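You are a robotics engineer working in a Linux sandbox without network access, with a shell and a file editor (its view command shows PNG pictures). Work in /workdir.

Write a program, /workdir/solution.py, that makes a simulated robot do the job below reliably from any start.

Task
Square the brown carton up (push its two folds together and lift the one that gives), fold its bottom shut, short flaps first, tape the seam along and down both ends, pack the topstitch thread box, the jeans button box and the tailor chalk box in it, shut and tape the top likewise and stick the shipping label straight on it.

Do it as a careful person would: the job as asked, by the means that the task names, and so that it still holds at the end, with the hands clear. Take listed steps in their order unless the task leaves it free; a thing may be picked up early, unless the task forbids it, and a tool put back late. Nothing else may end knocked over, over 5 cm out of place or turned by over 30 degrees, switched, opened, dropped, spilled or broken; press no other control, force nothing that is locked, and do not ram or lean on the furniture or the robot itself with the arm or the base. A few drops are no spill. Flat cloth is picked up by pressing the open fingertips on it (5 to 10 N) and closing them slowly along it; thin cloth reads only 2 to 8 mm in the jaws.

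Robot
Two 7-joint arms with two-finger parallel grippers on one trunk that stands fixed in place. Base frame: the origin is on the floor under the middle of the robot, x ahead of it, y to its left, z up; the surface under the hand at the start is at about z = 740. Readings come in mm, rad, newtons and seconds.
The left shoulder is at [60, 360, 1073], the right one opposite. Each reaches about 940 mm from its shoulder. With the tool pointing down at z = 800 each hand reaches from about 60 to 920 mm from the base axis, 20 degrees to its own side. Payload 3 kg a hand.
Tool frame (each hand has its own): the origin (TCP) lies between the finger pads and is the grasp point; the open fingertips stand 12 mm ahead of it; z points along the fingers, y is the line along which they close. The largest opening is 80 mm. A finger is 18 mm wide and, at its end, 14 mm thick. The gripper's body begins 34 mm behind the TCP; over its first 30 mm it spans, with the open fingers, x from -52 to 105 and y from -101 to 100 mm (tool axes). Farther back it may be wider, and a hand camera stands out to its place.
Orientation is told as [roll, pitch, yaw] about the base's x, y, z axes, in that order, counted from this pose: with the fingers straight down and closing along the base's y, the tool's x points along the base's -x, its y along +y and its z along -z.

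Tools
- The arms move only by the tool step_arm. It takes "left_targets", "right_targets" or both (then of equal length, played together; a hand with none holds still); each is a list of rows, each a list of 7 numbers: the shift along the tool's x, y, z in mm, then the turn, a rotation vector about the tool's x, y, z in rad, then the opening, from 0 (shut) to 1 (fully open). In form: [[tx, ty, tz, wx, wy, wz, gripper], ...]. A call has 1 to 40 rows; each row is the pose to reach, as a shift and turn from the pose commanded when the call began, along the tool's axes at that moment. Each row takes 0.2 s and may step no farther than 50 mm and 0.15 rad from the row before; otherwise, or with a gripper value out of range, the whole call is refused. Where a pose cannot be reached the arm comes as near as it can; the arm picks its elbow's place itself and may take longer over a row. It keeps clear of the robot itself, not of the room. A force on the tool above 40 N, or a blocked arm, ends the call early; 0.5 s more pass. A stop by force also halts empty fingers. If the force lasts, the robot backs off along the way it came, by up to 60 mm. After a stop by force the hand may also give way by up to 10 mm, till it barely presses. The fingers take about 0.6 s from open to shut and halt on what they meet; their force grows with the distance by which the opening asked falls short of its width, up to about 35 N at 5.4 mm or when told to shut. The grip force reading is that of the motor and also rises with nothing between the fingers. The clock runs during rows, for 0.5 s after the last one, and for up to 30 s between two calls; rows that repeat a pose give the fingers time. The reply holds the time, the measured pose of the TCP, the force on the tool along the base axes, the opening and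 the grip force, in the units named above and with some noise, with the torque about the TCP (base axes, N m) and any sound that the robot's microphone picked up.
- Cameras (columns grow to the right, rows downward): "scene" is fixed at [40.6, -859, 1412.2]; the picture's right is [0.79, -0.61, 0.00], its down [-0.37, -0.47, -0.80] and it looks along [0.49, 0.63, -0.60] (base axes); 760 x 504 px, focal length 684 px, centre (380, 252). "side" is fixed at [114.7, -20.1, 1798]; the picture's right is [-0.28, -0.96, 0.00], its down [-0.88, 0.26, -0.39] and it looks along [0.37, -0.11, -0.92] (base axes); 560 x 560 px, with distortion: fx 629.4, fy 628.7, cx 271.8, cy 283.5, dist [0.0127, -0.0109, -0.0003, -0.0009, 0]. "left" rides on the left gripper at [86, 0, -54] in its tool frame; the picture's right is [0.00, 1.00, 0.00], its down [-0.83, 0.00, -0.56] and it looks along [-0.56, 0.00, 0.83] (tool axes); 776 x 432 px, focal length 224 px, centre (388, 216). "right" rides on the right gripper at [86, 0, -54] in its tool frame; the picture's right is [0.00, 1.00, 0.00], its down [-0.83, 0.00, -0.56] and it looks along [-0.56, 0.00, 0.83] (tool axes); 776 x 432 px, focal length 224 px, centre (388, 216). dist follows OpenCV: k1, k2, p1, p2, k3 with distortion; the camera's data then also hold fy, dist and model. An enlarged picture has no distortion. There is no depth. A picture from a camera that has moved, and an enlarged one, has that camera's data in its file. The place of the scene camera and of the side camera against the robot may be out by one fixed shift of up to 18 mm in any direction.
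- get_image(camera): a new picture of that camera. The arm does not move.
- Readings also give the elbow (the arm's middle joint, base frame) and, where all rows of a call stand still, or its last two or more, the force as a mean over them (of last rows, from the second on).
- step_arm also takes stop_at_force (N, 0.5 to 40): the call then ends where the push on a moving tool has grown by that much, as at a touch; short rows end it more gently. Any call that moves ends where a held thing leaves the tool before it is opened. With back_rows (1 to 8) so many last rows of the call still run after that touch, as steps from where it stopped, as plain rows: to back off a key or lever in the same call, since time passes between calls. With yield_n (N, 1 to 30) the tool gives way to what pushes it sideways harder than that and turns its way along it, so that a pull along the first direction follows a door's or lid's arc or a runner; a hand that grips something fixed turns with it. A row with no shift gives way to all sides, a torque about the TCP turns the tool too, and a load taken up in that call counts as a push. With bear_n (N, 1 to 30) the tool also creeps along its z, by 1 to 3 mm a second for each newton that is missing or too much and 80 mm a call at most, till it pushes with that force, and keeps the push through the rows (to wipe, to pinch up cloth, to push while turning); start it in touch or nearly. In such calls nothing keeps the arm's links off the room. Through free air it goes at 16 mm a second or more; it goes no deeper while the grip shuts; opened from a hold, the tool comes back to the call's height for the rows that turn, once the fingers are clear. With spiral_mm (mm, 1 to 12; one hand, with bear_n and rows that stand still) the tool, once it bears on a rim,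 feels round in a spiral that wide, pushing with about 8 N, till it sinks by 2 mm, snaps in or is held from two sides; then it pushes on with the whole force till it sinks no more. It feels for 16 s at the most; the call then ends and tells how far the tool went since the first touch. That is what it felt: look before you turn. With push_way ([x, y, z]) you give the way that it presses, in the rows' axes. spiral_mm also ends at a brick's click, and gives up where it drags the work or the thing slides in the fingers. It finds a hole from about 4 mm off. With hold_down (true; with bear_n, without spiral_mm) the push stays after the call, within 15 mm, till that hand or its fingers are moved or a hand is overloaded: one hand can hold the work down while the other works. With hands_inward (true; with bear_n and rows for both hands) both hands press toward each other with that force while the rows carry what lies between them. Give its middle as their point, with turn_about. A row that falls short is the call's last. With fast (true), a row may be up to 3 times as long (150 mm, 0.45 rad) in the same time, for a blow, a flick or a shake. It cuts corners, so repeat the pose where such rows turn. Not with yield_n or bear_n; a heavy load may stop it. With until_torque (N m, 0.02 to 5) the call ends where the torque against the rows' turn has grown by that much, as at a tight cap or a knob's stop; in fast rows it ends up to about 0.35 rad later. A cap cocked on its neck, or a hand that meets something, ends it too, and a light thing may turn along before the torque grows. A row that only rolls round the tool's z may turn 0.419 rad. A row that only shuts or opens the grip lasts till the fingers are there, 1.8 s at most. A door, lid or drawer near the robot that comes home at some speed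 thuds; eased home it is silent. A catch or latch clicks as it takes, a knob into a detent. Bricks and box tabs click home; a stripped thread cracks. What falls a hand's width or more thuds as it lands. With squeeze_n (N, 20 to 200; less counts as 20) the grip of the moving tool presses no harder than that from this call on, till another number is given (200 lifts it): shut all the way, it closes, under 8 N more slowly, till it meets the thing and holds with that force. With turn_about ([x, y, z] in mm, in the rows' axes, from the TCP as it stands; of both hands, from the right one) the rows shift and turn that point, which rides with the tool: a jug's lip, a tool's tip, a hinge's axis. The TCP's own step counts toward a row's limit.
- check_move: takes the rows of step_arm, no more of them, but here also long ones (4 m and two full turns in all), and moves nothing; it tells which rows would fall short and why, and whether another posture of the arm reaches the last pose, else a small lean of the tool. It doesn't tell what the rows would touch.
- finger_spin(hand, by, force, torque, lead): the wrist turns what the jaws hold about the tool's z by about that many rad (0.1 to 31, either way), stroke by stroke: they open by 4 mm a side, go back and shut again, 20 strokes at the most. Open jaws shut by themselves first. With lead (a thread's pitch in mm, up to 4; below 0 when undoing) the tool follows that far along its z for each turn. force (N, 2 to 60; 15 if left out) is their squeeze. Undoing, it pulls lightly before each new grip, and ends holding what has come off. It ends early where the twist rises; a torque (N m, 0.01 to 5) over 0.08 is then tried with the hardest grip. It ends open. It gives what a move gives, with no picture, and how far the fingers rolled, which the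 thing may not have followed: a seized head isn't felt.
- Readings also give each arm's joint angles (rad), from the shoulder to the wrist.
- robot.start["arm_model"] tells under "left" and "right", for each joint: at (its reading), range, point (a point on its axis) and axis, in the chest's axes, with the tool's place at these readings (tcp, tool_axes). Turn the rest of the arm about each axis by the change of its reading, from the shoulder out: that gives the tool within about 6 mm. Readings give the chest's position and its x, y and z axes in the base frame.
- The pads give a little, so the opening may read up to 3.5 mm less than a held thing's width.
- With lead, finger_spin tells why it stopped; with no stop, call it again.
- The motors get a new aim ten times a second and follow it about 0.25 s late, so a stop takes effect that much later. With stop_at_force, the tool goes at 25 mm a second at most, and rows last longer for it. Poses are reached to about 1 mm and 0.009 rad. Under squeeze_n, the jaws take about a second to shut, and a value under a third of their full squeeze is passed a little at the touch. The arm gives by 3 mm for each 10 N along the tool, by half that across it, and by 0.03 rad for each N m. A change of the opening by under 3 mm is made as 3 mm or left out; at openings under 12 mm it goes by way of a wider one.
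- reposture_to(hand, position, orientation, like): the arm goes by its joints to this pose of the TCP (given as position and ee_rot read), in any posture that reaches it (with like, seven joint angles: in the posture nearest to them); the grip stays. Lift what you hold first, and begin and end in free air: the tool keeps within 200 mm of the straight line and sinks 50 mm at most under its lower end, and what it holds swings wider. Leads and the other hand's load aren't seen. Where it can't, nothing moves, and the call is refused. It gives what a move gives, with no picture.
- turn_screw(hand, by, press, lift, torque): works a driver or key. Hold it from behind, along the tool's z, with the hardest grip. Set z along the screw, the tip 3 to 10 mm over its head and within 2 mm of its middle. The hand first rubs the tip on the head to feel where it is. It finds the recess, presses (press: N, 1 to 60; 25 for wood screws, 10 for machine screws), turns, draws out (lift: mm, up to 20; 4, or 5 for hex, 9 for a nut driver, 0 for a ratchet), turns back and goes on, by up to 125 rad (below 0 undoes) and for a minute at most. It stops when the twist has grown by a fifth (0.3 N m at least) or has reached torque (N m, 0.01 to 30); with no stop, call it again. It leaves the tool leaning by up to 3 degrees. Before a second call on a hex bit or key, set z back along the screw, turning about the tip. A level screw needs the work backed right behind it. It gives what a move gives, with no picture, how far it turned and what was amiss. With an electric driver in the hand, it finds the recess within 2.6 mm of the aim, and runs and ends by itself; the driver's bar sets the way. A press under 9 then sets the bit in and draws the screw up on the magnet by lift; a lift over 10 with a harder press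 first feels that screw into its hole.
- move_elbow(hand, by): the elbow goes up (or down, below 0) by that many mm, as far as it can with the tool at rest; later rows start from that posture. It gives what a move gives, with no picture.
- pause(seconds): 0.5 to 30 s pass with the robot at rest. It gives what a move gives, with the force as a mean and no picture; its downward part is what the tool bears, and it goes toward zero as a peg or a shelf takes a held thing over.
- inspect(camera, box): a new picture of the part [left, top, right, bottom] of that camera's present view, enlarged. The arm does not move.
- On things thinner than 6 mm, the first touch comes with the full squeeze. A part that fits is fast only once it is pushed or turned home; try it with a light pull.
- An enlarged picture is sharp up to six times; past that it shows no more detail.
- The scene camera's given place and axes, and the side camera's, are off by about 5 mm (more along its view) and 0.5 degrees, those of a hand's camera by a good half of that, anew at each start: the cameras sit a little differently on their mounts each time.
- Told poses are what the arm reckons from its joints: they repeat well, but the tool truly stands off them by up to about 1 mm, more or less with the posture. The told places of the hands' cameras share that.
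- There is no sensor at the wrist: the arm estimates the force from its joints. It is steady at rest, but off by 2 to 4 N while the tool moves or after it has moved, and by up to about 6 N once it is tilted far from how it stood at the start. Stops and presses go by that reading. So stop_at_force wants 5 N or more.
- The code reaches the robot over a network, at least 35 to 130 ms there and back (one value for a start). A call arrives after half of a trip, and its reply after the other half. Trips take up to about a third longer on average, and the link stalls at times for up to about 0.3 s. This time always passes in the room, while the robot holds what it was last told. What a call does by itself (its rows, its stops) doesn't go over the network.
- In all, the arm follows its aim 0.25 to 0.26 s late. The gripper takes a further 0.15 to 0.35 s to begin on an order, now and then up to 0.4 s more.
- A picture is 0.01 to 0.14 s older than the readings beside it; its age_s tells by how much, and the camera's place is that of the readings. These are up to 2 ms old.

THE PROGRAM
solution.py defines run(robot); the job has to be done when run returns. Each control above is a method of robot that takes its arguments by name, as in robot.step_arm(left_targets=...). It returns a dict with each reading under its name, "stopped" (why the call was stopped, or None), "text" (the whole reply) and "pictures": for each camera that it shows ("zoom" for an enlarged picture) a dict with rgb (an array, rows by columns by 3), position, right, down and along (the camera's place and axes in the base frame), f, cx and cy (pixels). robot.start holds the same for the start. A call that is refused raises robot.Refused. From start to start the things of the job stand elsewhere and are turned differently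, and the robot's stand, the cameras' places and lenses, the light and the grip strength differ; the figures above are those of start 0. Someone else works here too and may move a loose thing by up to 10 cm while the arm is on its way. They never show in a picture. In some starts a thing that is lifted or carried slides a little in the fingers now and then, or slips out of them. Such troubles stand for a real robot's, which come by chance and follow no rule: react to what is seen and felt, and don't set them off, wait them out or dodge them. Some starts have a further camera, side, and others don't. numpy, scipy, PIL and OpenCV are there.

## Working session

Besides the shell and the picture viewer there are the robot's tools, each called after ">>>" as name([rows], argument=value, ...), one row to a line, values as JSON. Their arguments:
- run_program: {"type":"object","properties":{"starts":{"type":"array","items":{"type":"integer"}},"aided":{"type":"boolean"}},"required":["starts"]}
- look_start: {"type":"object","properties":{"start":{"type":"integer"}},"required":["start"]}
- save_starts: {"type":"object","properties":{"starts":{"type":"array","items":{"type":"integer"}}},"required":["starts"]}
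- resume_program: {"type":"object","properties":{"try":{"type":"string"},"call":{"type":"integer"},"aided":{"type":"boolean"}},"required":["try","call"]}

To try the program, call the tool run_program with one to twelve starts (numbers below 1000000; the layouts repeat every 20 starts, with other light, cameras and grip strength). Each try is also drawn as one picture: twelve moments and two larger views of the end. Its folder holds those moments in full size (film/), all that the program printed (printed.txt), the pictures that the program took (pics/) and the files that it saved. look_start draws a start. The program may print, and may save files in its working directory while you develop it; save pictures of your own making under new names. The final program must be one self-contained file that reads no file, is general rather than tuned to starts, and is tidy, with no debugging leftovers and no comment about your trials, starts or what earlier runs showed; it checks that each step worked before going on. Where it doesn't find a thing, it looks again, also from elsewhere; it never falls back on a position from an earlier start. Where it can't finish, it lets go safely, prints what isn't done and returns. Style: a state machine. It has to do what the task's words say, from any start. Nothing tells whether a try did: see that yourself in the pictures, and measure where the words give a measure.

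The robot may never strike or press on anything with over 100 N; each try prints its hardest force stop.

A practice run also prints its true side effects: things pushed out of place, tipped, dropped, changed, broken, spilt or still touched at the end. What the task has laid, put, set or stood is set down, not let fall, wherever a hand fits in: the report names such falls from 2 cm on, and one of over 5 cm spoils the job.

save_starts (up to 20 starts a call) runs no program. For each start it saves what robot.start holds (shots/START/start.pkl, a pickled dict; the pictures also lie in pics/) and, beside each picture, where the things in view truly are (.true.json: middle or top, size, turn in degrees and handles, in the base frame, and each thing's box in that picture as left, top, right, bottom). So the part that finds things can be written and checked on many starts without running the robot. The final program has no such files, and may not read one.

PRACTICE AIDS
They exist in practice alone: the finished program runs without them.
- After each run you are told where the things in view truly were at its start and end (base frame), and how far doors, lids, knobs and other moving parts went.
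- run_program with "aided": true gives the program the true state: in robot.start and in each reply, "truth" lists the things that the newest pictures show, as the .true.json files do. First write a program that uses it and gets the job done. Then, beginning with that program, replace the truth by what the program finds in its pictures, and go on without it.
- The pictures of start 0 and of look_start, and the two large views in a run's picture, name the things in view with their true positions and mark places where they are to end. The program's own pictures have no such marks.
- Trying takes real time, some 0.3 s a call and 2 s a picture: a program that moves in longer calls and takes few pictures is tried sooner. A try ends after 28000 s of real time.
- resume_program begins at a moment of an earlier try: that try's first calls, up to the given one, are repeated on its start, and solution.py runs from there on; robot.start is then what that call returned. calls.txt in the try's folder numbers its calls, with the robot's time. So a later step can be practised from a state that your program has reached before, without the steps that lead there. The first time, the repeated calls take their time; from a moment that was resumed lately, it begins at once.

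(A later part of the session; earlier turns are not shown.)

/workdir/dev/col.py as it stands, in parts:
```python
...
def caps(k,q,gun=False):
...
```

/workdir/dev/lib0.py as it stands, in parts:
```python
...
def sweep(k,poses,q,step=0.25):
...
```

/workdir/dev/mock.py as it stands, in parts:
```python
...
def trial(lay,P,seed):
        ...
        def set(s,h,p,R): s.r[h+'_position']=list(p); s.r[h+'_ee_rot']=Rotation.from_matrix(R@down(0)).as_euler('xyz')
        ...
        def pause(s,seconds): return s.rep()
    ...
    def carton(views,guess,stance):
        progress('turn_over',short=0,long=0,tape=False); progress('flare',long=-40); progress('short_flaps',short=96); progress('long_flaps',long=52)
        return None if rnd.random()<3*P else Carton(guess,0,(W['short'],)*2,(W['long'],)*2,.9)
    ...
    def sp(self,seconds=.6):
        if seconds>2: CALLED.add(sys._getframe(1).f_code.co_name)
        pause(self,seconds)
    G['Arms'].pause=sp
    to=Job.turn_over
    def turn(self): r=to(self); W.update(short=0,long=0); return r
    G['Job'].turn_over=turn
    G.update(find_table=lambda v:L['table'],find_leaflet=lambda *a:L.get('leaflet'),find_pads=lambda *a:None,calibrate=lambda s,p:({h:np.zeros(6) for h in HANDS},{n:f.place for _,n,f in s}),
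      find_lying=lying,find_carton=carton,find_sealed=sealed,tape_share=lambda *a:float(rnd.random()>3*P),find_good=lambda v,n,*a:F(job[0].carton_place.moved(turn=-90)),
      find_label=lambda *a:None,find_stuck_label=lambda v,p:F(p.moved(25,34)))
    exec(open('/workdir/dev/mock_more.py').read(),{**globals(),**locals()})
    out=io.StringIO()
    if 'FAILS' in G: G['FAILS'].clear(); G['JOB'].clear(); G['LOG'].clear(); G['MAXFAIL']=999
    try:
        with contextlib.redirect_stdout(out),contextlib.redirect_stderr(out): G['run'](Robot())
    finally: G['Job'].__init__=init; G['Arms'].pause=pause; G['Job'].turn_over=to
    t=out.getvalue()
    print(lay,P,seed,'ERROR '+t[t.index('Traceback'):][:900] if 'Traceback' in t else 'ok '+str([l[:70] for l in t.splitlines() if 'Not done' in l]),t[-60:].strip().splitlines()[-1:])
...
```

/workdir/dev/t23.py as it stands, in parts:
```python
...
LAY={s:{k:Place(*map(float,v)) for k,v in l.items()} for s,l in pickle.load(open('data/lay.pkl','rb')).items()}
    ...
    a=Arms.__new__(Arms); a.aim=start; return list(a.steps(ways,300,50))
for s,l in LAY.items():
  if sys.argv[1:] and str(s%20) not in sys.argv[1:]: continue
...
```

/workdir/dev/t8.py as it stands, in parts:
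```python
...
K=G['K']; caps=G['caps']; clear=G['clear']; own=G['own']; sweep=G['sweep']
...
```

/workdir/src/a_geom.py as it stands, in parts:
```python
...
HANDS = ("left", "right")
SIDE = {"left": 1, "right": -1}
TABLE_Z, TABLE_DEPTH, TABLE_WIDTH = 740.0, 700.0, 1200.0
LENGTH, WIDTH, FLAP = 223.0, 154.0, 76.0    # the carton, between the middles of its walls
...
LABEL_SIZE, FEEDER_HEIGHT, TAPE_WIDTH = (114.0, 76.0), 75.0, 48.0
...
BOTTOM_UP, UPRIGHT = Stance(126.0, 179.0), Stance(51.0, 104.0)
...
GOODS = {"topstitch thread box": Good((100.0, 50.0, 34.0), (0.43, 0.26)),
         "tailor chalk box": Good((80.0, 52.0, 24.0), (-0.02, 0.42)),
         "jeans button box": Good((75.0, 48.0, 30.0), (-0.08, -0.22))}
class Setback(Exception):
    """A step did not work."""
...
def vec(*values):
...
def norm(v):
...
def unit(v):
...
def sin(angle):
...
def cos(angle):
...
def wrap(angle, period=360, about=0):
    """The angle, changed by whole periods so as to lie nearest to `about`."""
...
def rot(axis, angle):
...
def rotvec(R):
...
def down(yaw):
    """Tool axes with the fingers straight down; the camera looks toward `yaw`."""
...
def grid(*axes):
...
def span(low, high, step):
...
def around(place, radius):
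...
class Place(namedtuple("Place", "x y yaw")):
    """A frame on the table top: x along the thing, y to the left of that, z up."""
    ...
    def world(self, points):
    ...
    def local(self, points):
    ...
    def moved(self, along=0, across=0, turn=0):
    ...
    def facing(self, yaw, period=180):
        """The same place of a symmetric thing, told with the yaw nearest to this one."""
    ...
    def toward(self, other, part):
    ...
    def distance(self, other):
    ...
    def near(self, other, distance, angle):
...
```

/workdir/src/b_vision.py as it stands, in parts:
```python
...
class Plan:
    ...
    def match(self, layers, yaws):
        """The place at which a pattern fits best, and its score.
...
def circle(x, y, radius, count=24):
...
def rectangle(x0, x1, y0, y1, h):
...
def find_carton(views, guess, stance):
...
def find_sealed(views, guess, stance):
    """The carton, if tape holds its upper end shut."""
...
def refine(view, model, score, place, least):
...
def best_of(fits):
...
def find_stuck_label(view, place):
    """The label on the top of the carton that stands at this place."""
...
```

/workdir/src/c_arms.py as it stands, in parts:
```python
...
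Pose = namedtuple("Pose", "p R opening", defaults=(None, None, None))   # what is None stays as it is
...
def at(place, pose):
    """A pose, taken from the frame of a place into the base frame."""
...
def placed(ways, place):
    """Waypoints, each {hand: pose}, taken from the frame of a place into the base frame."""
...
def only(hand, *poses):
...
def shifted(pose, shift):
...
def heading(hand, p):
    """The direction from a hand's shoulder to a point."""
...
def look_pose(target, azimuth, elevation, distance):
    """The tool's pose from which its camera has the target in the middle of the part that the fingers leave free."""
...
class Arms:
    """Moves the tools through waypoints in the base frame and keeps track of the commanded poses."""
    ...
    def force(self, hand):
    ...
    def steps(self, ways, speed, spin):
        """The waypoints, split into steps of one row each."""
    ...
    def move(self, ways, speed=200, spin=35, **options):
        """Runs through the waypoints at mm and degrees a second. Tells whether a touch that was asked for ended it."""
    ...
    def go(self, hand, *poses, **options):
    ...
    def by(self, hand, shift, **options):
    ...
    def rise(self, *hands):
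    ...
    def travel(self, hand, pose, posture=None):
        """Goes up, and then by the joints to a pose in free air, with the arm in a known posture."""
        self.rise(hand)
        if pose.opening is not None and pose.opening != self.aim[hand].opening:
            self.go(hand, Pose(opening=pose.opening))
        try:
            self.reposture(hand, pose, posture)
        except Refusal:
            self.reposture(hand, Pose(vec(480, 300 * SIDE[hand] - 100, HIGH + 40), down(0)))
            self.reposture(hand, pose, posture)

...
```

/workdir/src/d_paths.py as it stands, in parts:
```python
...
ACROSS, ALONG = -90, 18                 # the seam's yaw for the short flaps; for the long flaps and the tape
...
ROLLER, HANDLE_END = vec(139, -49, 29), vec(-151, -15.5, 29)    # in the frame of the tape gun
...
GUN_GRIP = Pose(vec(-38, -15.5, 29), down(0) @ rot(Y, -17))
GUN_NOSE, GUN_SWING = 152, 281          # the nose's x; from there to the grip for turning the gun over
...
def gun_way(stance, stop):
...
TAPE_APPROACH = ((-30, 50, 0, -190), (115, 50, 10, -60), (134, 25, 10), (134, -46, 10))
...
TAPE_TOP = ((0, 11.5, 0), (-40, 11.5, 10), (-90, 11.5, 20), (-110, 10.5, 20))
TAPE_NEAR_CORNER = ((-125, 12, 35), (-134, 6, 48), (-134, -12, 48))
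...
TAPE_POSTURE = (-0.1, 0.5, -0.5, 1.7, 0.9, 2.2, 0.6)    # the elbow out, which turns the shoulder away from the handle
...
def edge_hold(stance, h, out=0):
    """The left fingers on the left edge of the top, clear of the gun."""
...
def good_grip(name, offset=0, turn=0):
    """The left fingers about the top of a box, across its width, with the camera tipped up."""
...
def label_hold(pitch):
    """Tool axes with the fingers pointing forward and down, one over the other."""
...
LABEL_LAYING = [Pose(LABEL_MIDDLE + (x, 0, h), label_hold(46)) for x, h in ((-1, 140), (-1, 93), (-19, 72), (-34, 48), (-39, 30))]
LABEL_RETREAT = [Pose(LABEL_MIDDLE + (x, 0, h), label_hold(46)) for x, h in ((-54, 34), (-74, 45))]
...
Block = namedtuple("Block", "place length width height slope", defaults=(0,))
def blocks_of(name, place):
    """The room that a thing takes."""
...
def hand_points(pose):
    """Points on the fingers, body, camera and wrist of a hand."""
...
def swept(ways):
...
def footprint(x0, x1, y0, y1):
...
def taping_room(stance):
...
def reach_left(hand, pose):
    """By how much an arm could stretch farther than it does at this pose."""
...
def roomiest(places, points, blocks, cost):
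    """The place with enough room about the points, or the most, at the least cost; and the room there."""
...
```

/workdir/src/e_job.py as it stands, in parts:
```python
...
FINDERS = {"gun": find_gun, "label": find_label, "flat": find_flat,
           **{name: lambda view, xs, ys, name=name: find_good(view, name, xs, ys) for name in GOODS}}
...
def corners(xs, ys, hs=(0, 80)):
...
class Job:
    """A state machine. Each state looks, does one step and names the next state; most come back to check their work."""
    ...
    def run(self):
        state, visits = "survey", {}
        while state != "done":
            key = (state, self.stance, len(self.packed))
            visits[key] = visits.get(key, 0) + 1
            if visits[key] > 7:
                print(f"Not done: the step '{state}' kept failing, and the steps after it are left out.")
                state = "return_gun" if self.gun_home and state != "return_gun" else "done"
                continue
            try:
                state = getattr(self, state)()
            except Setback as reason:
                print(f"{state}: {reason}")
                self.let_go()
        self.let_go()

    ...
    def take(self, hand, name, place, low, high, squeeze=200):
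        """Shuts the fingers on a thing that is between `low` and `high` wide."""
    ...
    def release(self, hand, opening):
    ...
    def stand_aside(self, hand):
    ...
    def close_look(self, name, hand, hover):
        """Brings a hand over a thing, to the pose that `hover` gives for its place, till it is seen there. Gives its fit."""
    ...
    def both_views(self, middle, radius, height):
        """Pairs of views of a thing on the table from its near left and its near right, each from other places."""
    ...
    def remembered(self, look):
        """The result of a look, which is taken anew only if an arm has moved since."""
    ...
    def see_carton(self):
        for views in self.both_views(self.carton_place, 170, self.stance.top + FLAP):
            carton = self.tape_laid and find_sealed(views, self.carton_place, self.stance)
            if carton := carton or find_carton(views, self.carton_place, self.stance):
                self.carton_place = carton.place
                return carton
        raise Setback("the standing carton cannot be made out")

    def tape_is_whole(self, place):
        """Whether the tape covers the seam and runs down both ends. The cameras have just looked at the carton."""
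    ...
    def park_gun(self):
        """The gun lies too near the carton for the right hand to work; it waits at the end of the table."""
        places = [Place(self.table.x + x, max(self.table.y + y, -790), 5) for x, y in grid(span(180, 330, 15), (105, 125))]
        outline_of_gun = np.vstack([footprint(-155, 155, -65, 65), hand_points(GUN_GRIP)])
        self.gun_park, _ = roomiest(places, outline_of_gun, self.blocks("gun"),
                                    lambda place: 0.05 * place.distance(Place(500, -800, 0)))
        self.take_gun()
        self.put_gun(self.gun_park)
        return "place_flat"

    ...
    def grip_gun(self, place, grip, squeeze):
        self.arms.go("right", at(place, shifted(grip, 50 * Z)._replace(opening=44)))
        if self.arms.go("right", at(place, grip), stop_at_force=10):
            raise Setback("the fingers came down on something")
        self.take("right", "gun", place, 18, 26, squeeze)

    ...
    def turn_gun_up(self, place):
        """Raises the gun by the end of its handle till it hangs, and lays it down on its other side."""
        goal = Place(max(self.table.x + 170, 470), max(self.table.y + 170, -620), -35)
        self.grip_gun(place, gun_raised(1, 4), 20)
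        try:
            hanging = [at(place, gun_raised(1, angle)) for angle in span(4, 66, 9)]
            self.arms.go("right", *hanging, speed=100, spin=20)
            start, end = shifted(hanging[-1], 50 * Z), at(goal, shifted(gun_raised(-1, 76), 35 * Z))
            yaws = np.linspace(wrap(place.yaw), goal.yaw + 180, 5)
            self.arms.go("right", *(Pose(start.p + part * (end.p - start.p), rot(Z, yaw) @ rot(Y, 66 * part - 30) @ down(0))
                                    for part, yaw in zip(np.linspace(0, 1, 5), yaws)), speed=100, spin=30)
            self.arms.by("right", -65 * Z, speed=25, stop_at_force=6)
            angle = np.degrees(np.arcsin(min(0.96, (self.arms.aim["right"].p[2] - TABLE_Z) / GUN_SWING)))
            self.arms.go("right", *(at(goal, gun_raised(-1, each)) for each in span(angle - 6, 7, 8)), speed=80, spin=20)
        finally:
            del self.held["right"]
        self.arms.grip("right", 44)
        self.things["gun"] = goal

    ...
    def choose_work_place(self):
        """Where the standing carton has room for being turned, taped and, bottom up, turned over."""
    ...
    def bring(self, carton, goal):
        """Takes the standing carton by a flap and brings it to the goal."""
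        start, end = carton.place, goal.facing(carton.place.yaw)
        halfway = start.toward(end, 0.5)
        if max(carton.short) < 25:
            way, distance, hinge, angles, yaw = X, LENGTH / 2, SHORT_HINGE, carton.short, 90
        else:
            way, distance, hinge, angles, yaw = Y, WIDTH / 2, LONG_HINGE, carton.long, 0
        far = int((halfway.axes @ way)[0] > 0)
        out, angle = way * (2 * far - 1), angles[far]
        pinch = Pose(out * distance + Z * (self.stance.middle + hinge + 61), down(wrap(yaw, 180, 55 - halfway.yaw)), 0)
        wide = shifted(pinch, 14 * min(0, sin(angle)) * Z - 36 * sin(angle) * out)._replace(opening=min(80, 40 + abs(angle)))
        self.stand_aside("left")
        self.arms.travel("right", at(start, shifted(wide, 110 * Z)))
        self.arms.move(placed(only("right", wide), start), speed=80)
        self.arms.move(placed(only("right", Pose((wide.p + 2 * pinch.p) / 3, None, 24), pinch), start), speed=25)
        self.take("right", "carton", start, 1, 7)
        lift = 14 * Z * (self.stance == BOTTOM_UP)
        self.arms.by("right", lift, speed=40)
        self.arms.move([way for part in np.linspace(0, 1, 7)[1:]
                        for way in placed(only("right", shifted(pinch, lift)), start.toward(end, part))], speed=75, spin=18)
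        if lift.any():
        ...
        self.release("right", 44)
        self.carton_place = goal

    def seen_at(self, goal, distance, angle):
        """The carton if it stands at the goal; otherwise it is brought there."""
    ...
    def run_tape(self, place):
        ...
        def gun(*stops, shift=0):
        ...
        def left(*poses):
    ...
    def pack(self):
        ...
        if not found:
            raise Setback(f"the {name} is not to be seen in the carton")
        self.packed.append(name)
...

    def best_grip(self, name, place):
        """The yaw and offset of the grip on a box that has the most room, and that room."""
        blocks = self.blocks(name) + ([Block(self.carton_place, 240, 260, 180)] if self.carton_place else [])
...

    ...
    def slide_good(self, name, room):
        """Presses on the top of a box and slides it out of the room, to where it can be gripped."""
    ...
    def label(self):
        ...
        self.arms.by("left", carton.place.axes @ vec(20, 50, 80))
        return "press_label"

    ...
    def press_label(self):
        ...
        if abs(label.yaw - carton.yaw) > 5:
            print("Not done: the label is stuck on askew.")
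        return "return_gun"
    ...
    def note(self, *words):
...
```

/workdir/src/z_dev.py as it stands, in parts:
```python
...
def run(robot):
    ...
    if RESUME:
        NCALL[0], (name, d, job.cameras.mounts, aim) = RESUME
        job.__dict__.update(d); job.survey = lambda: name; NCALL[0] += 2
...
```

```bash
cd /workdir; cp -r src /tmp/src_076; dev/sub <<'E'
@@ b_vision
<<<<
def good_model(name):
    length, width, height = GOODS[name].size
    top = rectangle(-length / 2, length / 2, -width / 2, width / 2, height)
    paper = rectangle(5.7 - length / 2, length / 2 - 5.7, 5.7 - width / 2, width / 2 - 5.7, height)
====
def good_model(name, h):
    length, width, height = GOODS[name].size
    top = rectangle(-length / 2, length / 2, -width / 2, width / 2, h + height)
    paper = rectangle(5.7 - length / 2, length / 2 - 5.7, 5.7 - width / 2, width / 2 - 5.7, h + height)
>>>>
<<<<
def find_good(view, name, xs, ys, h=0):
====
def find_good(view, name, xs, ys, h=0):
    """A box that stands on something at the height h, which is also given as the fit's extras."""
>>>>
<<<<
    return refine(view, good_model(name), *plan.match(layers, range(0, 180, 5)), 0.45)
====
    found = refine(view, good_model(name, h), *plan.match(layers, range(0, 180, 5)), 0.45)
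    return found and found._replace(extras=h)
>>>>
@@ c_arms
<<<<
HIGH = TABLE_Z + 340                                                    # a tool up here passes over everything
====
HIGH = TABLE_Z + 340                                                    # a tool up here passes over everything
TWIST = 145                                                             # how far a wrist is turned to either side
>>>>
<<<<
def upright_posture(hand, pose):
====
def unwound(hand, place):
    """The place, told with the yaw at which a hand over it is least twisted; and that twist."""
    untwisted = heading(hand, place) - 43 * SIDE[hand]
    place = place.facing(untwisted, 360)
    return place, place.yaw - untwisted


def upright_posture(hand, pose):
>>>>
<<<<
        """Goes up, and then by the joints to a pose in free air, with the arm in a known posture."""
        self.rise(hand)
====
        """Goes up, and then by the joints to a pose in free air, with the arm in a known posture."""
        p, R, opening = self.aim[hand]
        if norm(p - pose.p) < 3 and norm(rotvec(R.T @ pose.R)) < 0.02 and pose.opening == opening and not posture:
            return
        self.rise(hand)
>>>>
@@ d_paths
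<<<<
def gun_raised(side, angle):
====
def corner_way(stance, up=0, back=0):
    """Both hands with their open fingers astride opposite corners of the shut end."""
    return {hand: Pose(SIDE[hand] * (vec(LENGTH / 2, WIDTH / 2, 0) + (back - 25) * unit(X + Y)) + (stance.top - 10 + up) * Z,
                       down(135 + 90 * SIDE[hand]) @ rot(Y, -10), 80) for hand in HANDS}


def gun_raised(side, angle):
>>>>
<<<<
TAPE_CUT = ((-124, -42, 36), (-165, -45, 30))
====
TAPE_CUT = ((-124, -42, 36), (-165, -45, 30))
TAPE_RETREAT = ((-165, -25, 22, -30), (-140, -10, 12, -170))
>>>>
<<<<
def clearance(points, blocks):
====
def carton_block(place, flaps, stance):
    length, width = (size + 8 + 2 * FLAP * max(0, -sin(min(angles))) for size, angles in zip((LENGTH, WIDTH), flaps))
    return Block(place, length, width, stance.top + FLAP * cos(np.clip(np.min(flaps), 0, 90)))


def clearance(points, blocks):
>>>>
<<<<
FLAT_FOOTPRINT = footprint(-112, 262, -128, 128)
====
FLAT_FOOTPRINT = footprint(-112, 262, -128, 128)
CARTON_FOOTPRINT = footprint(-115, 115, -80, 80)
GUN_ROOM = np.vstack([footprint(-155, 155, -65, 65), hand_points(GUN_GRIP)])


def passing_height(points, blocks):
    """How far points on the table have to be lifted to pass over the blocks."""
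    return next((h for h in (45, 100, 150, 200) if clearance(points + h * Z, blocks) > 5), 250)
>>>>
@@ e_job
<<<<
        self.held = {}                  # for a hand: its load
        self.stance, self.tape_laid, self.packed = BOTTOM_UP, False, []
        self.carton_place = self.last_look = self.views = None
====
        self.held = {}                  # for a hand: its load
        self.astray = set()             # what has slipped out and not been set down since
        self.stance, self.flap_angles, self.tape_laid = BOTTOM_UP, np.zeros((2, 2)), False
        self.packed, self.floor = [], 4.0       # what is in the carton, and how high that reaches
        self.carton_place = self.last_look = self.views = None
>>>>
<<<<
            if visits[key] > 7:
====
            if visits[key] > 10:
>>>>
<<<<
                    self.things[load.name] = Place(*p[:2], load.place.yaw)
====
                    self.things[load.name] = Place(*p[:2], load.place.yaw)
                    self.astray.add(load.name)
>>>>
<<<<
                self.set_good(load.name, load.place, 0)
====
                self.carry_good(load.name, load.place, 0)
                self.set_good(load.name, load.place, 0)
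>>>>
<<<<
        return [block for name, place in self.things.items() if name not in left_out for block in blocks_of(name, place)]
====
        blocks = [block for name, place in self.things.items() if name not in left_out for block in blocks_of(name, place)]
        if self.carton_place and "carton" not in left_out:
            blocks.append(carton_block(self.carton_place, self.flap_angles, self.stance))
        return blocks
>>>>
<<<<
            self.arms.travel(hand, hover(place))
            xs, ys = around(place, 200)
            found = FINDERS[name](self.cameras.view(hand), xs, ys)
====
            pose = hover(place)
            if name in self.astray or clearance(hand_points(pose), self.blocks()) < 25:
                pose = pose._replace(p=vec(*pose.p[:2], HIGH - 40))
            self.arms.travel(hand, pose)
            xs, ys = around(place, 260)
            found = FINDERS[name](self.cameras.view(hand, corners(xs, ys)), xs, ys)
>>>>
<<<<
    def see_carton(self):
....
        raise Setback("the standing carton cannot be made out")
====
    def carton_about(self, guess):
        for views in self.both_views(guess, 170, self.stance.top + FLAP):
            carton = self.tape_laid and find_sealed(views, guess, self.stance)
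            if carton := carton or find_carton(views, guess, self.stance):
                return carton
        return None

    def see_carton(self):
        """Looks where the carton was, then around there. If it seems to stand elsewhere, it gets a second look."""
        for shift in ((0, 0, 0), (0, 0, 80), (0, 200, 0), (0, -200, 0), (200, 0, 0)):
            guess = Place(*np.add(self.carton_place, shift))
            carton = self.carton_about(guess)
            if carton and not carton.place.facing(guess.yaw).near(guess, 60, 25):
                carton = self.carton_about(carton.place)
            if carton:
                self.carton_place, self.flap_angles = carton.place, np.array([carton.short, carton.long])
                return carton
        raise Setback("the standing carton cannot be made out")
>>>>
<<<<
        outline_of_gun = np.vstack([footprint(-155, 155, -65, 65), hand_points(GUN_GRIP)])
....
        self.arms.rise("right")

====
        self.gun_park, _ = roomiest(places, GUN_ROOM, self.blocks("gun"),
                                    lambda place: 0.05 * place.distance(Place(500, -800, 0)))
        self.move_gun(self.gun_park)
        return "place_flat"

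    # ------------------------------------------------------------ handling the gun

    def see_gun(self):
        def hover(place):
            place, twist = unwound("right", place)
            return at(place.moved(turn=np.clip(twist, -TWIST, TWIST) - twist), Pose(vec(-48, 0, 170), down(0), 80))

        return self.close_look("gun", "right", hover)

    def grip_gun(self, poses, squeeze, place):
        """Shuts the fingers on the handle at the first of the poses through which they are to go."""
        grip = poses[0]
        if self.make_room(swept(only("right", *poses))) or "gun" in self.astray:
            self.arms.travel("right", Pose(vec(*grip.p[:2], HIGH - 40), grip.R, 80))
        self.arms.go("right", shifted(grip, 50 * Z)._replace(opening=44), speed=150)
        if self.arms.go("right", grip, stop_at_force=10):
            raise Setback("the fingers came down on something")
        self.take("right", "gun", place, 18, 26, squeeze)

    def take_gun(self):
        """Lifts the gun a little and tells from where. One that has fallen badly is first turned round or over."""
        for _ in range(4):
            found = self.remembered(self.see_gun)
            place, twist = unwound("right", found.place)
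            if abs(twist) > TWIST:
                self.turn_gun_round(place, -55 * np.sign(twist), 1 if found.extras else -1)
            elif found.extras:
                self.turn_gun_up(place)
            else:
                self.grip_gun([at(place, GUN_GRIP)], 200, place)
                self.gun_home = self.gun_home or place
                self.arms.by("right", 45 * Z, speed=100)
                return place
        raise Setback("the gun does not come to lie right")

    def turn_gun_round(self, place, turn, side):
        """Slews the gun on the table, with the hand the other way round."""
        poses = [at(place.moved(turn=part * turn), Pose(vec(-70, 16.5 * side, 29), down(180))) for part in (0, 0.5, 1)]
        self.grip_gun(poses, 200, place)
        try:
            self.arms.go("right", *(shifted(pose, 4 * Z) for pose in poses), poses[-1], speed=60, spin=20)
        finally:
            del self.held["right"]
        self.arms.grip("right", 44)
        self.things["gun"] = place.moved(turn=turn)

    def turn_gun_up(self, place):
        """Raises the gun by the end of its handle till it hangs, and lays it down on its other side."""
        goal = Place(max(self.table.x + 170, 470), max(self.table.y + 170, -620), -35)
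        raising = [at(place, gun_raised(1, angle)) for angle in span(4, 66, 9)]
        start, end = raising[-1], at(goal, gun_raised(-1, 76))
        carrying = [Pose(start.p + part * (end.p - start.p), rot(Z, yaw) @ rot(Y, 66 * part - 30) @ down(0))
                    for part, yaw in zip(np.linspace(0, 1, 5), np.linspace(place.yaw, goal.yaw + 180, 5))]
        self.grip_gun(raising, 20, place)
        under = np.vstack([Place(*pose.p[:2], 0).world(footprint(-80, 80, -80, 80)) for pose in carrying])
        lift = passing_height(under, self.blocks("gun"))
        try:
            self.arms.go("right", *raising, speed=100, spin=20)
            self.arms.go("right", *(shifted(pose, lift * Z) for pose in carrying), shifted(end, 35 * Z), speed=100, spin=30)
            self.arms.by("right", -65 * Z, speed=25, stop_at_force=6)
            angle = np.degrees(np.arcsin(min(0.96, (self.arms.aim["right"].p[2] - TABLE_Z) / GUN_SWING)))
            self.arms.go("right", *(at(goal, gun_raised(-1, each)) for each in span(angle - 6, 7, 8)), speed=80, spin=20)
        finally:
            del self.held["right"]
        self.arms.grip("right", 44)
        self.things["gun"] = goal

    def move_gun(self, goal):
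        start = self.take_gun()
        route = [start.toward(goal, part) for part in np.linspace(0, 1, 9)]
        height = passing_height(np.vstack([place.world(GUN_ROOM) for place in route]), self.blocks("gun", "leaflet"))
        self.arms.go("right", *(at(place, shifted(GUN_GRIP, height * Z)) for place in route), speed=150, spin=23)
        self.put_gun(goal)

    def put_gun(self, place):
        height = self.arms.aim["right"].p[2] - TABLE_Z - GUN_GRIP.p[2]
        self.arms.go("right", *(at(place, shifted(GUN_GRIP, h * Z)) for h in (height, 15)), speed=150, spin=23)
        self.arms.go("right", at(place, shifted(GUN_GRIP, -5 * Z)), speed=25, stop_at_force=6)
        self.release("right", 44)
        self.things["gun"] = place
        if place.near(self.gun_park, 15, 8):
            self.astray.discard("gun")
        self.arms.rise("right")

>>>>
<<<<
            gun_and_hand = self.gun_home.world(np.vstack([footprint(-155, 155, -65, 65), hand_points(GUN_GRIP)]))
====
            gun_and_hand = self.gun_home.world(GUN_ROOM)
>>>>
<<<<
        self.work_place, _ = roomiest(places, taping_room(self.stance), self.blocks(),
====
        self.work_place, _ = roomiest(places, taping_room(self.stance), self.blocks("carton"),
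>>>>
<<<<
        self.take("left", "carton", place, 1, 7)
====
        self.take("left", "carton", place, 1, 10)
>>>>
<<<<
    # ------------------------------------------------------------ states: shutting and taping an end

    def bring(self, carton, goal):
        """Takes the standing carton by a flap and brings it to the goal."""
====
    # ------------------------------------------------------------ moving the standing carton

    def bring(self, carton, goal):
        (self.bring_by_corners if min(carton.long) > 35 else self.bring_by_flap)(carton, goal)
        self.carton_place = goal

    def bring_by_corners(self, carton, goal):
        """Slides the carton, caged between the open fingers of both hands."""
        start = carton.place.facing(goal.yaw)
        for hand, pose in placed([corner_way(self.stance, 130, 15)], start)[0].items():
            self.arms.travel(hand, pose)
        self.arms.move(placed([corner_way(self.stance, 65, 15)], start), speed=100)
        if self.arms.move(placed([corner_way(self.stance, 0, 15)], start), stop_at_force=8):
            raise Setback("the fingers came down on the carton")
        self.arms.move(placed([corner_way(self.stance)], start), speed=20)
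        self.arms.move([placed([corner_way(self.stance)], start.toward(goal, part))[0] for part in np.linspace(0, 1, 7)[1:]],
                       speed=45, spin=14)
        self.arms.move(placed([corner_way(self.stance, 0, 15), corner_way(self.stance, 110, 25)], goal), speed=75)

    def bring_by_flap(self, carton, goal):
>>>>
<<<<
        self.take("right", "carton", start, 1, 7)
====
        self.take("right", "carton", start, 1, 10)
>>>>
<<<<
        self.release("right", 44)
        self.carton_place = goal

====
        self.release("right", 44)

>>>>
<<<<
        self.bring(carton, goal)
        return None

====
        self.bring(carton, goal)
        return None

    def make_room(self, points):
        """Moves the standing carton if it is in the way of these points, and tells whether it was."""
        def gap(place):
            return clearance(points, [carton_block(place, self.flap_angles, self.stance)])

        def merit(goal):
            route = np.vstack([carton.place.toward(goal, part).world(CARTON_FOOTPRINT) for part in (0.4, 0.7, 1)])
            hands = placed([corner_way(self.stance, 130)], goal.facing(ALONG))[0]
            reach = min(reach_left(hand, pose) for hand, pose in hands.items())
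            return min(gap(goal), clearance(route, self.blocks("carton")) + 15, reach + 15, 30) - 0.03 * goal.distance(carton.place)

        if not self.carton_place or gap(self.carton_place) > 8:
            return False
        carton = self.see_carton()
        yaw = wrap(carton.place.yaw, 180, ALONG) if min(carton.long) > 35 else carton.place.yaw
        carton = carton._replace(place=carton.place.facing(yaw))
        goals = [Place(x, y, yaw) for x, y in grid(span(max(420, self.table.x + 95), 600, 15), span(-400, -80, 15))]
        self.bring(carton, max(goals, key=merit))
        for hand in HANDS:
            self.stand_aside(hand)
        return True

    # ------------------------------------------------------------ states: shutting and taping an end

>>>>
<<<<
            return "long_flaps"
        if self.tape_laid and min(carton.long) > 84 and self.tape_is_whole(carton.place):
....
        return "tape"
====
            return "long_flaps"
        if "gun" in self.astray:
            self.stand_aside("left")
            self.move_gun(self.gun_park)
        elif self.seen_at(self.work_place, 30, 9):
            if self.tape_laid and min(carton.long) > 84 and self.tape_is_whole(carton.place):
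                return "turn_over" if self.stance == BOTTOM_UP else "label"
            self.take_gun()
            self.run_tape(carton.place)
            self.put_gun(self.gun_park)
        return "tape"
>>>>
<<<<
        arms.move(only("right", at(self.gun_park, shifted(GUN_GRIP, 45 * Z))) + gun(TAPE_APPROACH[0]), speed=125, spin=23)
====
        over_park = only("right", at(self.gun_park, shifted(GUN_GRIP, 45 * Z)))
        arms.move(over_park + gun(TAPE_APPROACH[0]), speed=125, spin=23)
>>>>
<<<<
        arms.move([{**left(edge_hold(stance, 30))[0], **gun((-165, 40, 30))[0]}], speed=75)
        arms.move([{**left(edge_hold(stance, 110, 120))[0], **gun((-60, 80, 10, -150))[0]}], speed=150)
====
        arms.move([{**a, **b} for a, b in zip(left(edge_hold(stance, 30), edge_hold(stance, 110, 120)), gun(*TAPE_RETREAT))],
                  speed=90, spin=23)
        arms.move(over_park, speed=125, spin=23)
>>>>
<<<<
        name = waiting[0]
....
        self.arms.grip("left", 80)

====
        name, middle = waiting[0], carton.place.moved(turn=-90)
        self.stand_aside("right")
        found = name in self.astray and self.see_inside(name, middle, {4, self.floor})
        if not found:
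            offset = self.fetch_good(name)
            if offset is None:
                return "pack"
            self.carry_good(name, middle, offset)
            found = self.see_inside(name, middle, [self.set_good(name, middle, self.floor, offset)])
        else:
            aside = middle.local(found.place.world((0, 0, 0)))[1]
            if abs(aside) < 19 and abs(wrap(found.place.yaw - middle.yaw, 180)) < 25:
                grip = shifted(good_grip(name), vec(0, np.clip(aside, -6, 6), found.extras))._replace(opening=80)
                self.grip_good(name, middle, grip)
                found = self.see_inside(name, middle, [self.set_good(name, middle, found.extras)])
        self.note("packed", name, found and carton.place.local(found.place.world((0, 0, found.extras))), found and wrap(found.place.yaw - carton.place.yaw, 180), found and found.score * 100)
        if not found:
            self.things[name] = middle
            self.astray.add(name)
            raise Setback(f"the {name} is not to be seen in the carton")
        self.packed.append(name)
        self.floor = max(self.floor, found.extras + GOODS[name].size[2])
        del self.things[name]
        return "pack"

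    def see_inside(self, name, middle, floors):
        """The fit of a box that lies in the carton at one of these heights, or None."""
        self.arms.travel("left", at(middle, shifted(good_grip(name), 215 * Z))._replace(opening=80))
        view = self.cameras.view("left")
        found = best_of(find_good(view, name, *around(middle, 140), floor) for floor in floors)
        inside = found and (abs(middle.local(found.place.world((0, 0, 0)))[:2]) < (WIDTH / 2 - 10, LENGTH / 2 - 10)).all()
        return found if inside else None

    def best_grip(self, name, place):
        """The yaw and offset of the grip on a box that has the most room, and that room."""
        blocks, options = self.blocks(name), []
        for turn, offset in product((0, 180), (0, -8, 8, -16, 16)):
            there, twist = unwound("left", place.moved(turn=turn))
            if abs(twist) < TWIST:
                gap = clearance(there.world(hand_points(good_grip(name, offset))), blocks)
                options.append((min(gap, 12) - 0.2 * abs(offset) - 0.01 * abs(there.yaw + 110), there, offset, gap))
        return max(options)[1:]

    def fetch_good(self, name):
        """Grips a box on the table and gives the grip's offset; or slides a box free that has no room for that."""
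        def hover(place):
            return at(self.best_grip(name, place)[0], shifted(good_grip(name), 150 * Z)._replace(opening=80))

        place, offset, gap = self.best_grip(name, self.close_look(name, "left", hover).place)
        if gap < 4:
            self.slide_good(name, np.empty((0, 3)))
            return None
        self.grip_good(name, place, good_grip(name, offset))
        return offset

    def grip_good(self, name, place, grip):
        self.arms.move(placed(only("left", shifted(grip, 130 * Z), shifted(grip, 25 * Z)), place), speed=125)
        if self.arms.move(placed(only("left", grip), place), stop_at_force=8):
            raise Setback("the fingers came down on something")
        self.take("left", name, place, GOODS[name].size[1] - 5, GOODS[name].size[1] + 3, squeeze=20)

    def carry_good(self, name, place, offset):
        """Lifts the box over the flaps and takes it to above this place."""
        self.arms.by("left", max(0, TABLE_Z + 202 + GOODS[name].size[2] - self.arms.aim["left"].p[2]) * Z, speed=125)
        over = at(place, shifted(good_grip(name, offset), 202 * Z))._replace(opening=None)
        halfway = Pose((self.arms.aim["left"].p + over.p) / 2, down((self.held["left"].place.yaw + place.yaw) / 2) @ rot(Y, 15))
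        self.arms.go("left", halfway, over, speed=150, spin=28)

    def set_good(self, name, place, floor, offset=0):
        """Lowers the box till it stands, which is expected at the height `floor`, and gives the height at which it did."""
        grip = good_grip(name, offset)._replace(opening=None)
        self.arms.move(placed(only("left", shifted(grip, (floor + 22) * Z)), place), speed=75)
        self.arms.move(placed(only("left", shifted(grip, -8 * Z)), place), speed=18, stop_at_force=6)
        level = place.local(self.arms.pose("left").p)[2] - grip.p[2]
        self.note("set", place.local(self.arms.pose("left").p) - grip.p, floor, self.arms.width("left"))
        self.release("left", GOODS[name].size[1] + 16)
        self.arms.move(placed(only("left", shifted(grip, 190 * Z), shifted(good_grip(name), 215 * Z)._replace(opening=80)), place),
                       speed=125)
        self.arms.pause()
        return min(level, floor)

>>>>
<<<<
        body = footprint(-length / 2, length / 2, -width / 2, width / 2)
....
        options = []
====
        body = footprint(-length / 2, length / 2, -width / 2, width / 2)
        options = []
>>>>
<<<<
        press = max((pose for turn, pose in zip((0, 90, 180, 270), presses) if abs(wrap(place.yaw + turn - way + 43)) < 145),
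....
        self.arms.move(placed(only("left", shifted(press, 30 * Z)), place))
====
        presses = [Pose(vec(0, 0, height + 12), down(turn), 24) for turn in (0, 90, 180, 270)
                   if abs(unwound("left", place.moved(turn=turn))[1]) < TWIST]

        def way(pose):
            return np.vstack([there.world(hand_points(pose)) for there in (place, goal)])

        press = max(presses, key=lambda pose: clearance(way(pose), blocks))
        self.make_room(way(press))
        self.arms.travel("left", at(place, shifted(press, 250 * Z)))
        self.arms.move(placed(only("left", shifted(press, 30 * Z)), place), speed=125)
>>>>
<<<<
        carton = self.remembered(self.see_carton)
        self.stand_aside("right")
        place = self.close_look("label", "left",
                                lambda place: look_pose(place.world((0, 0, FEEDER_HEIGHT)), place.yaw, 72, 220)).place
====
        carton, stuck = self.remembered(self.see_label)
        if stuck:
            return "press_label"
        self.stand_aside("right")
        place = self.close_look("label", "left",
                                lambda place: look_pose(place.world((0, 0, FEEDER_HEIGHT)), place.yaw, 56, 240)).place
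>>>>
<<<<
        self.arms.move(placed(only("left", LABEL_LAYING[0]), carton.place), speed=100, spin=17)
....
        return "return_gun"

====
        self.arms.move(placed(only("left", LABEL_LAYING[0]), carton), speed=100, spin=17)
        self.arms.move(placed(only("left", *LABEL_LAYING[1:]), carton), speed=25)
        self.arms.grip("left", 16)
        self.arms.move(placed(only("left", *LABEL_RETREAT), carton), speed=18)
        self.arms.by("left", carton.axes @ vec(20, 50, 80))
        return "label"

    def see_label(self):
        """The carton's place, and that of the label on it or None."""
        place = self.see_carton().place
        found = best_of(find_stuck_label(view, place) for view in self.views)
        self.note("label", found and (place.local(found.place.world((0, 0, 0))).round(), round(found.place.yaw - place.yaw, 1), round(found.score, 2)))
        return place, found and found.place

    def press_label(self):
        _, label = self.remembered(self.see_label)
        if not label:
            return "label"
        self.stand_aside("right")
        spots = [Pose(vec(x, 0, UPRIGHT.top + 12), down(0), 36) for x in (0, 40, -40)]
        self.arms.move(placed(only("left", shifted(spots[0], 80 * Z)), label))
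        for spot in spots:
            self.arms.move(placed(only("left", shifted(spot, 8 * Z)), label), speed=100)
            self.arms.move(placed(only("left", shifted(spot, -8 * Z)), label), speed=15, stop_at_force=8)
            self.note("press", label.local(self.arms.pose("left").p)[2] - spot.p[2], self.arms.force("left"))
            self.arms.by("left", 12 * Z)
        carton, label = self.see_label()
        if not label:
            return "label"
        if abs(label.yaw - carton.yaw) > 5:
            print("Not done: the label is stuck on askew.")
        return "return_gun"

>>>>
<<<<
        self.take_gun()
        self.put_gun(self.gun_home)
====
        self.move_gun(self.gun_home)
>>>>
@@ z_dev
<<<<
    if isinstance(x, dict): return
====
    if isinstance(x, set): return "set(%r)" % list(x)
    if isinstance(x, dict): return
>>>>
<<<<
        job.__dict__.update(d); job.survey = lambda: name; NCALL[0] += 2
====
        job.__dict__.update(d); job.survey = lambda: name; NCALL[0] += 2; job.astray |= ASTRAY
>>>>
E
sed -i "s/s+='\\\\nSTATES=%r;/s+='\\\\nASTRAY=set(%r)'%[n for n in ('gun','topstitch thread box','tailor chalk box','jeans button box') if n[:3] in o.get('astray','')]+'\\\\nSTATES=%r;/" dev/build; grep -n ASTRAY dev/build | cut -c1-200
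sed -i 's/find_good=lambda v,n,\*a:F(job\[0\].carton_place.moved(turn=-90))/find_good=lambda v,n,xs,ys,h=0:(lambda f:f and f._replace(extras=h))(F(job[0].carton_place.moved(turn=-90)))/; s/find_stuck_label=lambda v,p:F(p.moved(25,34))/find_stuck_label=lambda v,p:F(p.moved(25,34)) if W.get("lab") else None/; s/find_label=lambda \*a:None/find_label=lambda *a:W.update(lab=1)/' dev/mock.py
dev/build maxfail=4; python3 dev/mock.py 7,0,0 11,0.01,1 14,0.02,2 3,0.02,3
```

```text
16:    s+='\nASTRAY=set(%r)'%[n for n in ('gun','topstitch thread box','tailor chalk box','jeans button box') if n[:3] in o.get('astray','')]+'\nSTATES=%r; STOP=%r; VERBOSE=%s; MAXFAIL=%s; RESUME=%s\n
7 0.0 0 ok [] ['[443]END t=0 calls=451 fails=[]']
11 0.01 1 ok [] ["ils=['place_flat', 'turn_over', 'return_gun', 'return_gun']"]
14 0.02 2 ok [] ["t=0 calls=1445 fails=['tape', 'press_label', 'press_label']"]
3 0.02 3 ok [] ["=['square_up', 'long_flaps', 'pack', 'short_flaps', 'tape']"]
```

```bash
cd /workdir; dev/sub <<'E'
@@ e_job
<<<<
                self.set_good(load.name, load.place, 0)
====
                self.set_good(load.name, load.place, self.floor)
>>>>
<<<<
        found = name in self.astray and self.see_inside(name, middle, {4, self.floor})
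....
        del self.things[name]
        return "pack"
====
        found = fallen = name in self.astray and self.see_inside(name, middle, {4, self.floor})
        if not fallen:
            offset = self.fetch_good(name)
            if offset is None:
                return "pack"
            self.carry_good(name, middle, offset)
            found = self.see_inside(name, middle, [self.set_good(name, middle, self.floor, offset)])
        self.note("packed", name, found and carton.place.local(found.place.world((0, 0, found.extras))), found and wrap(found.place.yaw - carton.place.yaw, 180), found and found.score * 100)
        if not found:
            self.astray.add(name)
            raise Setback(f"the {name} is not to be seen in the carton")
        self.packed.append(name)
        self.floor = max(self.floor, found.extras + GOODS[name].size[2])
        del self.things[name]
        if fallen:
            self.settle_good(name, found, middle)
        return "pack"

    def settle_good(self, name, found, middle):
        """Takes up a box that fell into the carton and sets it down in the middle, if the hand fits round it."""
        aside = middle.local(found.place.world((0, 0, 0)))[1]
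        if abs(aside) < 19 and abs(wrap(found.place.yaw - middle.yaw, 180)) < 25:
            self.grip_good(name, middle, shifted(good_grip(name), vec(0, np.clip(aside, -6, 6), found.extras))._replace(opening=80))
            self.set_good(name, middle, found.extras)
>>>>
E
cat > dev/t41.py <<'E'
exec(open('/workdir/dev/t23.py').read().split('for s,l in LAY')[0])
HULL=np.vstack([np.insert(np.vstack([circle(36,10,55,16),circle(139,-49,14,8),[(152,-60),(127,-10)]]),2,h,1) for h in (0,56)]+[grid((-151,-21),(-27,-5),(13,43))])
def gunpts(p): 
    R=p.R@GUN_GRIP.R.T; return (HULL-GUN_GRIP.p)@R.T+p.p
for s,l in LAY.items():
  if sys.argv[1:] and str(s%20) not in sys.argv[1:]: continue
  j=Job.__new__(Job); j.carton_place=None; j.table=l['table']; j.things={k:v for k,v in l.items() if k not in('table','flat','gun')}; j.gun_home=l['gun']; out=[]
  places = [Place(j.table.x + x, max(j.table.y + y, -790), 5) for x, y in grid(span(180, 330, 15), (105, 125))]
  park,_=roomiest(places,GUN_ROOM,j.blocks(),lambda place: 0.05 * place.distance(Place(500, -800, 0)))
  for st in (BOTTOM_UP,UPRIGHT):
    j.stance=st
    if st==UPRIGHT: [j.things.pop(n) for n in GOODS]
    j.choose_work_place(); W=j.work_place; gw=lambda t:gun_way(st,t)
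    w=placed([gw(t) for t in TAPE_CUT[-1:]+TAPE_RETREAT],W)+only('right',at(park,shifted(GUN_GRIP,45*Z)))
    a=Arms.__new__(Arms); a.aim={'right':w[0]['right']._replace(opening=0)}; w=list(a.steps(w[1:],120,20))
    q=np.array(TAPE_POSTURE); bad=[]; mm=(9,); ow=(999,); low=999; cl=999; sh=999
    ok,m,Q=sweep(K['right'],[(p.p,p.R) for p in (placed([gw(t)],W)[0]['right'] for t in TAPE_APPROACH+TAPE_TOP+TAPE_NEAR_CORNER+TAPE_CUT)],q); q=Q[-1]
    for i,way in enumerate(w):
        p=way['right']; ok,m,Q=sweep(K['right'],[(p.p,p.R)],q); q=Q[-1]; mm=min(mm,(round(float(m[0]),2),int(m[1]),i)); ow=min(ow,own(caps(K['right'],q,False))[:1])
        if not ok: bad.append(i)
        P=np.vstack([gunpts(p),hand_points(p)]); low=min(low,P[:,2].min()-740); cl=min(cl,clearance(P,[Block(W,226,157,st.top)]+j.blocks()))
        sh=min(sh,norm((p.p+p.R@GUN_GRIP.R.T@(HANDLE_END-GUN_GRIP.p))[:2]-(90,-325)))
    out+=['low',round(low),'cl',round(cl),'sh',round(sh),mm,ow[0],bad[:2],'|']
  lab=l['label']; hv=look_pose(lab.world((0,0,75)),lab.yaw,56,240); R=label_hold(42); un=at(lab,Pose(vec(12-57,0,75)-12*R[:,2]+vec(11,0,170),R))
  print(s%20,*out,'lab',round(reach_left('left',hv)),round(reach_left('left',un)),flush=True)
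E
timeout 550 python3 dev/t41.py 0 3 4 7 14 18 16
```

```text
0 low 45 cl 5 sh 158 (0.3, 4, 0) 101 [] | low 19 cl 5 sh 161 (0.24, 4, 0) 101 [] | lab 225 266
3 low 45 cl 5 sh 161 (0.28, 4, 0) 101 [] | low 19 cl 5 sh 161 (0.24, 4, 0) 101 [] | lab 267 337
4 low 45 cl 5 sh 161 (0.28, 4, 0) 101 [] | low 19 cl 5 sh 161 (0.24, 4, 0) 101 [] | lab 63 53
7 low 45 cl 5 sh 161 (0.28, 4, 0) 101 [] | low 19 cl 5 sh 161 (0.24, 4, 0) 101 [] | lab 268 320
14 low 45 cl 5 sh 208 (0.37, 4, 0) 146 [] | low 19 cl 5 sh 209 (0.36, 4, 0) 138 [] | lab 60 131
16 low 45 cl 5 sh 161 (0.28, 4, 0) 101 [] | low 19 cl 5 sh 161 (0.24, 4, 0) 101 [] | lab 177 231
18 low 45 cl 5 sh 158 (0.3, 4, 0) 101 [] | low 18 cl 5 sh 163 (0.33, 4, 0) 116 [] | lab 309 360
```

```bash
cd /workdir; sed -i 's/^TAPE_RETREAT = .*/TAPE_RETREAT = ((-170, -15, 24, -30), (-145, 15, 12, -170))/' src/d_paths.py; sed -i 's/cl=min(cl,clearance(P,\[Block(W,226,157,st.top)\]+j.blocks()))/cl=min(cl,clearance(P,[Block(W,226,157,st.top)]+j.blocks())) if i>1 else cl/' dev/t41.py; timeout 550 python3 dev/t41.py 3 4 14 18
dev/build maxfail=4 resume=076_start55:195 astray=gun; python3 - <<'E'
import pickle
for r in ('076_start55','076_start50','076_start14'):
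    S=pickle.load(open(f'/workdir/runs/{r}/snap.pkl','rb')); print(r,[(k,v[2:10]) for k,v in S.items()][-9:])
E
grep -n "" runs/076_start55/calls.txt | sed -n '193,202p' | cut -c1-120
```

```text
3 low 45 cl 18 sh 148 (0.25, 4, 0) 91 [] | low 30 cl 18 sh 148 (0.21, 4, 0) 93 [] | lab 267 337
4 low 45 cl 18 sh 148 (0.25, 4, 0) 91 [] | low 30 cl 18 sh 148 (0.21, 4, 0) 93 [] | lab 63 53
14 low 45 cl 18 sh 195 (0.34, 4, 0) 137 [] | low 30 cl 18 sh 197 (0.33, 4, 0) 128 [] | lab 60 131
18 low 45 cl 18 sh 146 (0.27, 4, 0) 92 [] | low 29 cl 18 sh 153 (0.31, 4, 0) 106 [] | lab 309 360
076_start55 [(95, 'square_u'), (103, 'stand_up'), (112, 'short_fl'), (122, 'short_fl'), (128, 'long_fla'), (140, 'long_fla'), (150, 'long_fla'), (156, "tape',{'"), (195, "tape',{'")]
076_start50 [(171, 'turn_ove'), (186, "flare',{"), (197, "flare',{"), (203, "pack',{'"), (214, "pack',{'"), (235, "pack',{'"), (256, "pack',{'"), (274, "pack',{'"), (292, "pack',{'")]
076_start14 [(315, 'long_fla'), (326, 'long_fla'), (336, 'long_fla'), (342, "tape',{'"), (380, "tape',{'"), (390, "label',{"), (401, "label',{"), (411, "label',{"), (421, "label',{")]
193:193 381.9 s step_arm
194:194 383.1 s pause
195:195 384.9 s step_arm
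196:196 386.0 s step_arm
197:197 387.8 s reposture_to
198:198 389.2 s step_arm
199:199 391.6 s reposture_to
200:200 391.7 s inspect
201:201 391.8 s inspect
202:202 396.0 s reposture_to
```

```bash
cd /workdir; python3 - <<'E'
s=open('dev/build').read()
a=s.index("    if 'resume' in o:"); b=s.index("    s+='\\nASTRAY")
s=s[:a]+'''    if 'resume' in o:
        res=''
        for item in o['resume'].split(','):
            d,n,*ast=item.split(':'); S=pickle.load(open(f'/workdir/runs/{d}/snap.pkl','rb'))
            clock=float([l for l in open(f'/workdir/runs/{d}/calls.txt') if l.split()[0]==n][0].split()[1])
            res+='(%r,%s,%s,%r),'%(clock,n,re.sub(r",'survey':<function.*?0x\\w+>",'',S[max(k for k in S if k<=int(n))]),[m for m in ('gun','topstitch thread box','tailor chalk box','jeans button box') if m[:3] in ast])
        res='[%s]'%res
'''+s[b:]
import re
s=re.sub(r"s\+='\\nASTRAY.*?\+'\\nSTATES",lambda m:"s+='\\nSTATES",s)
open('dev/build','w').write(s)
z=open('src/z_dev.py').read()
z=z.replace('NCALL[0], (name, d, job.cameras.mounts, aim) = RESUME','_, NCALL[0], (name, d, job.cameras.mounts, aim), ASTRAY = min(RESUME, key=lambda r: abs(r[0] - robot.start["clock"]))').replace('job.astray |= ASTRAY','job.astray |= set(ASTRAY)')
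open('src/z_dev.py','w').write(z)
E
dev/build maxfail=4 resume=076_start55:195:gun,076_start50:235:top,076_start14:390; grep -c RESUME solution.py; grep -o "RESUME=\[([0-9.]*" solution.py
```

```text
4
RESUME=[(384.9
```

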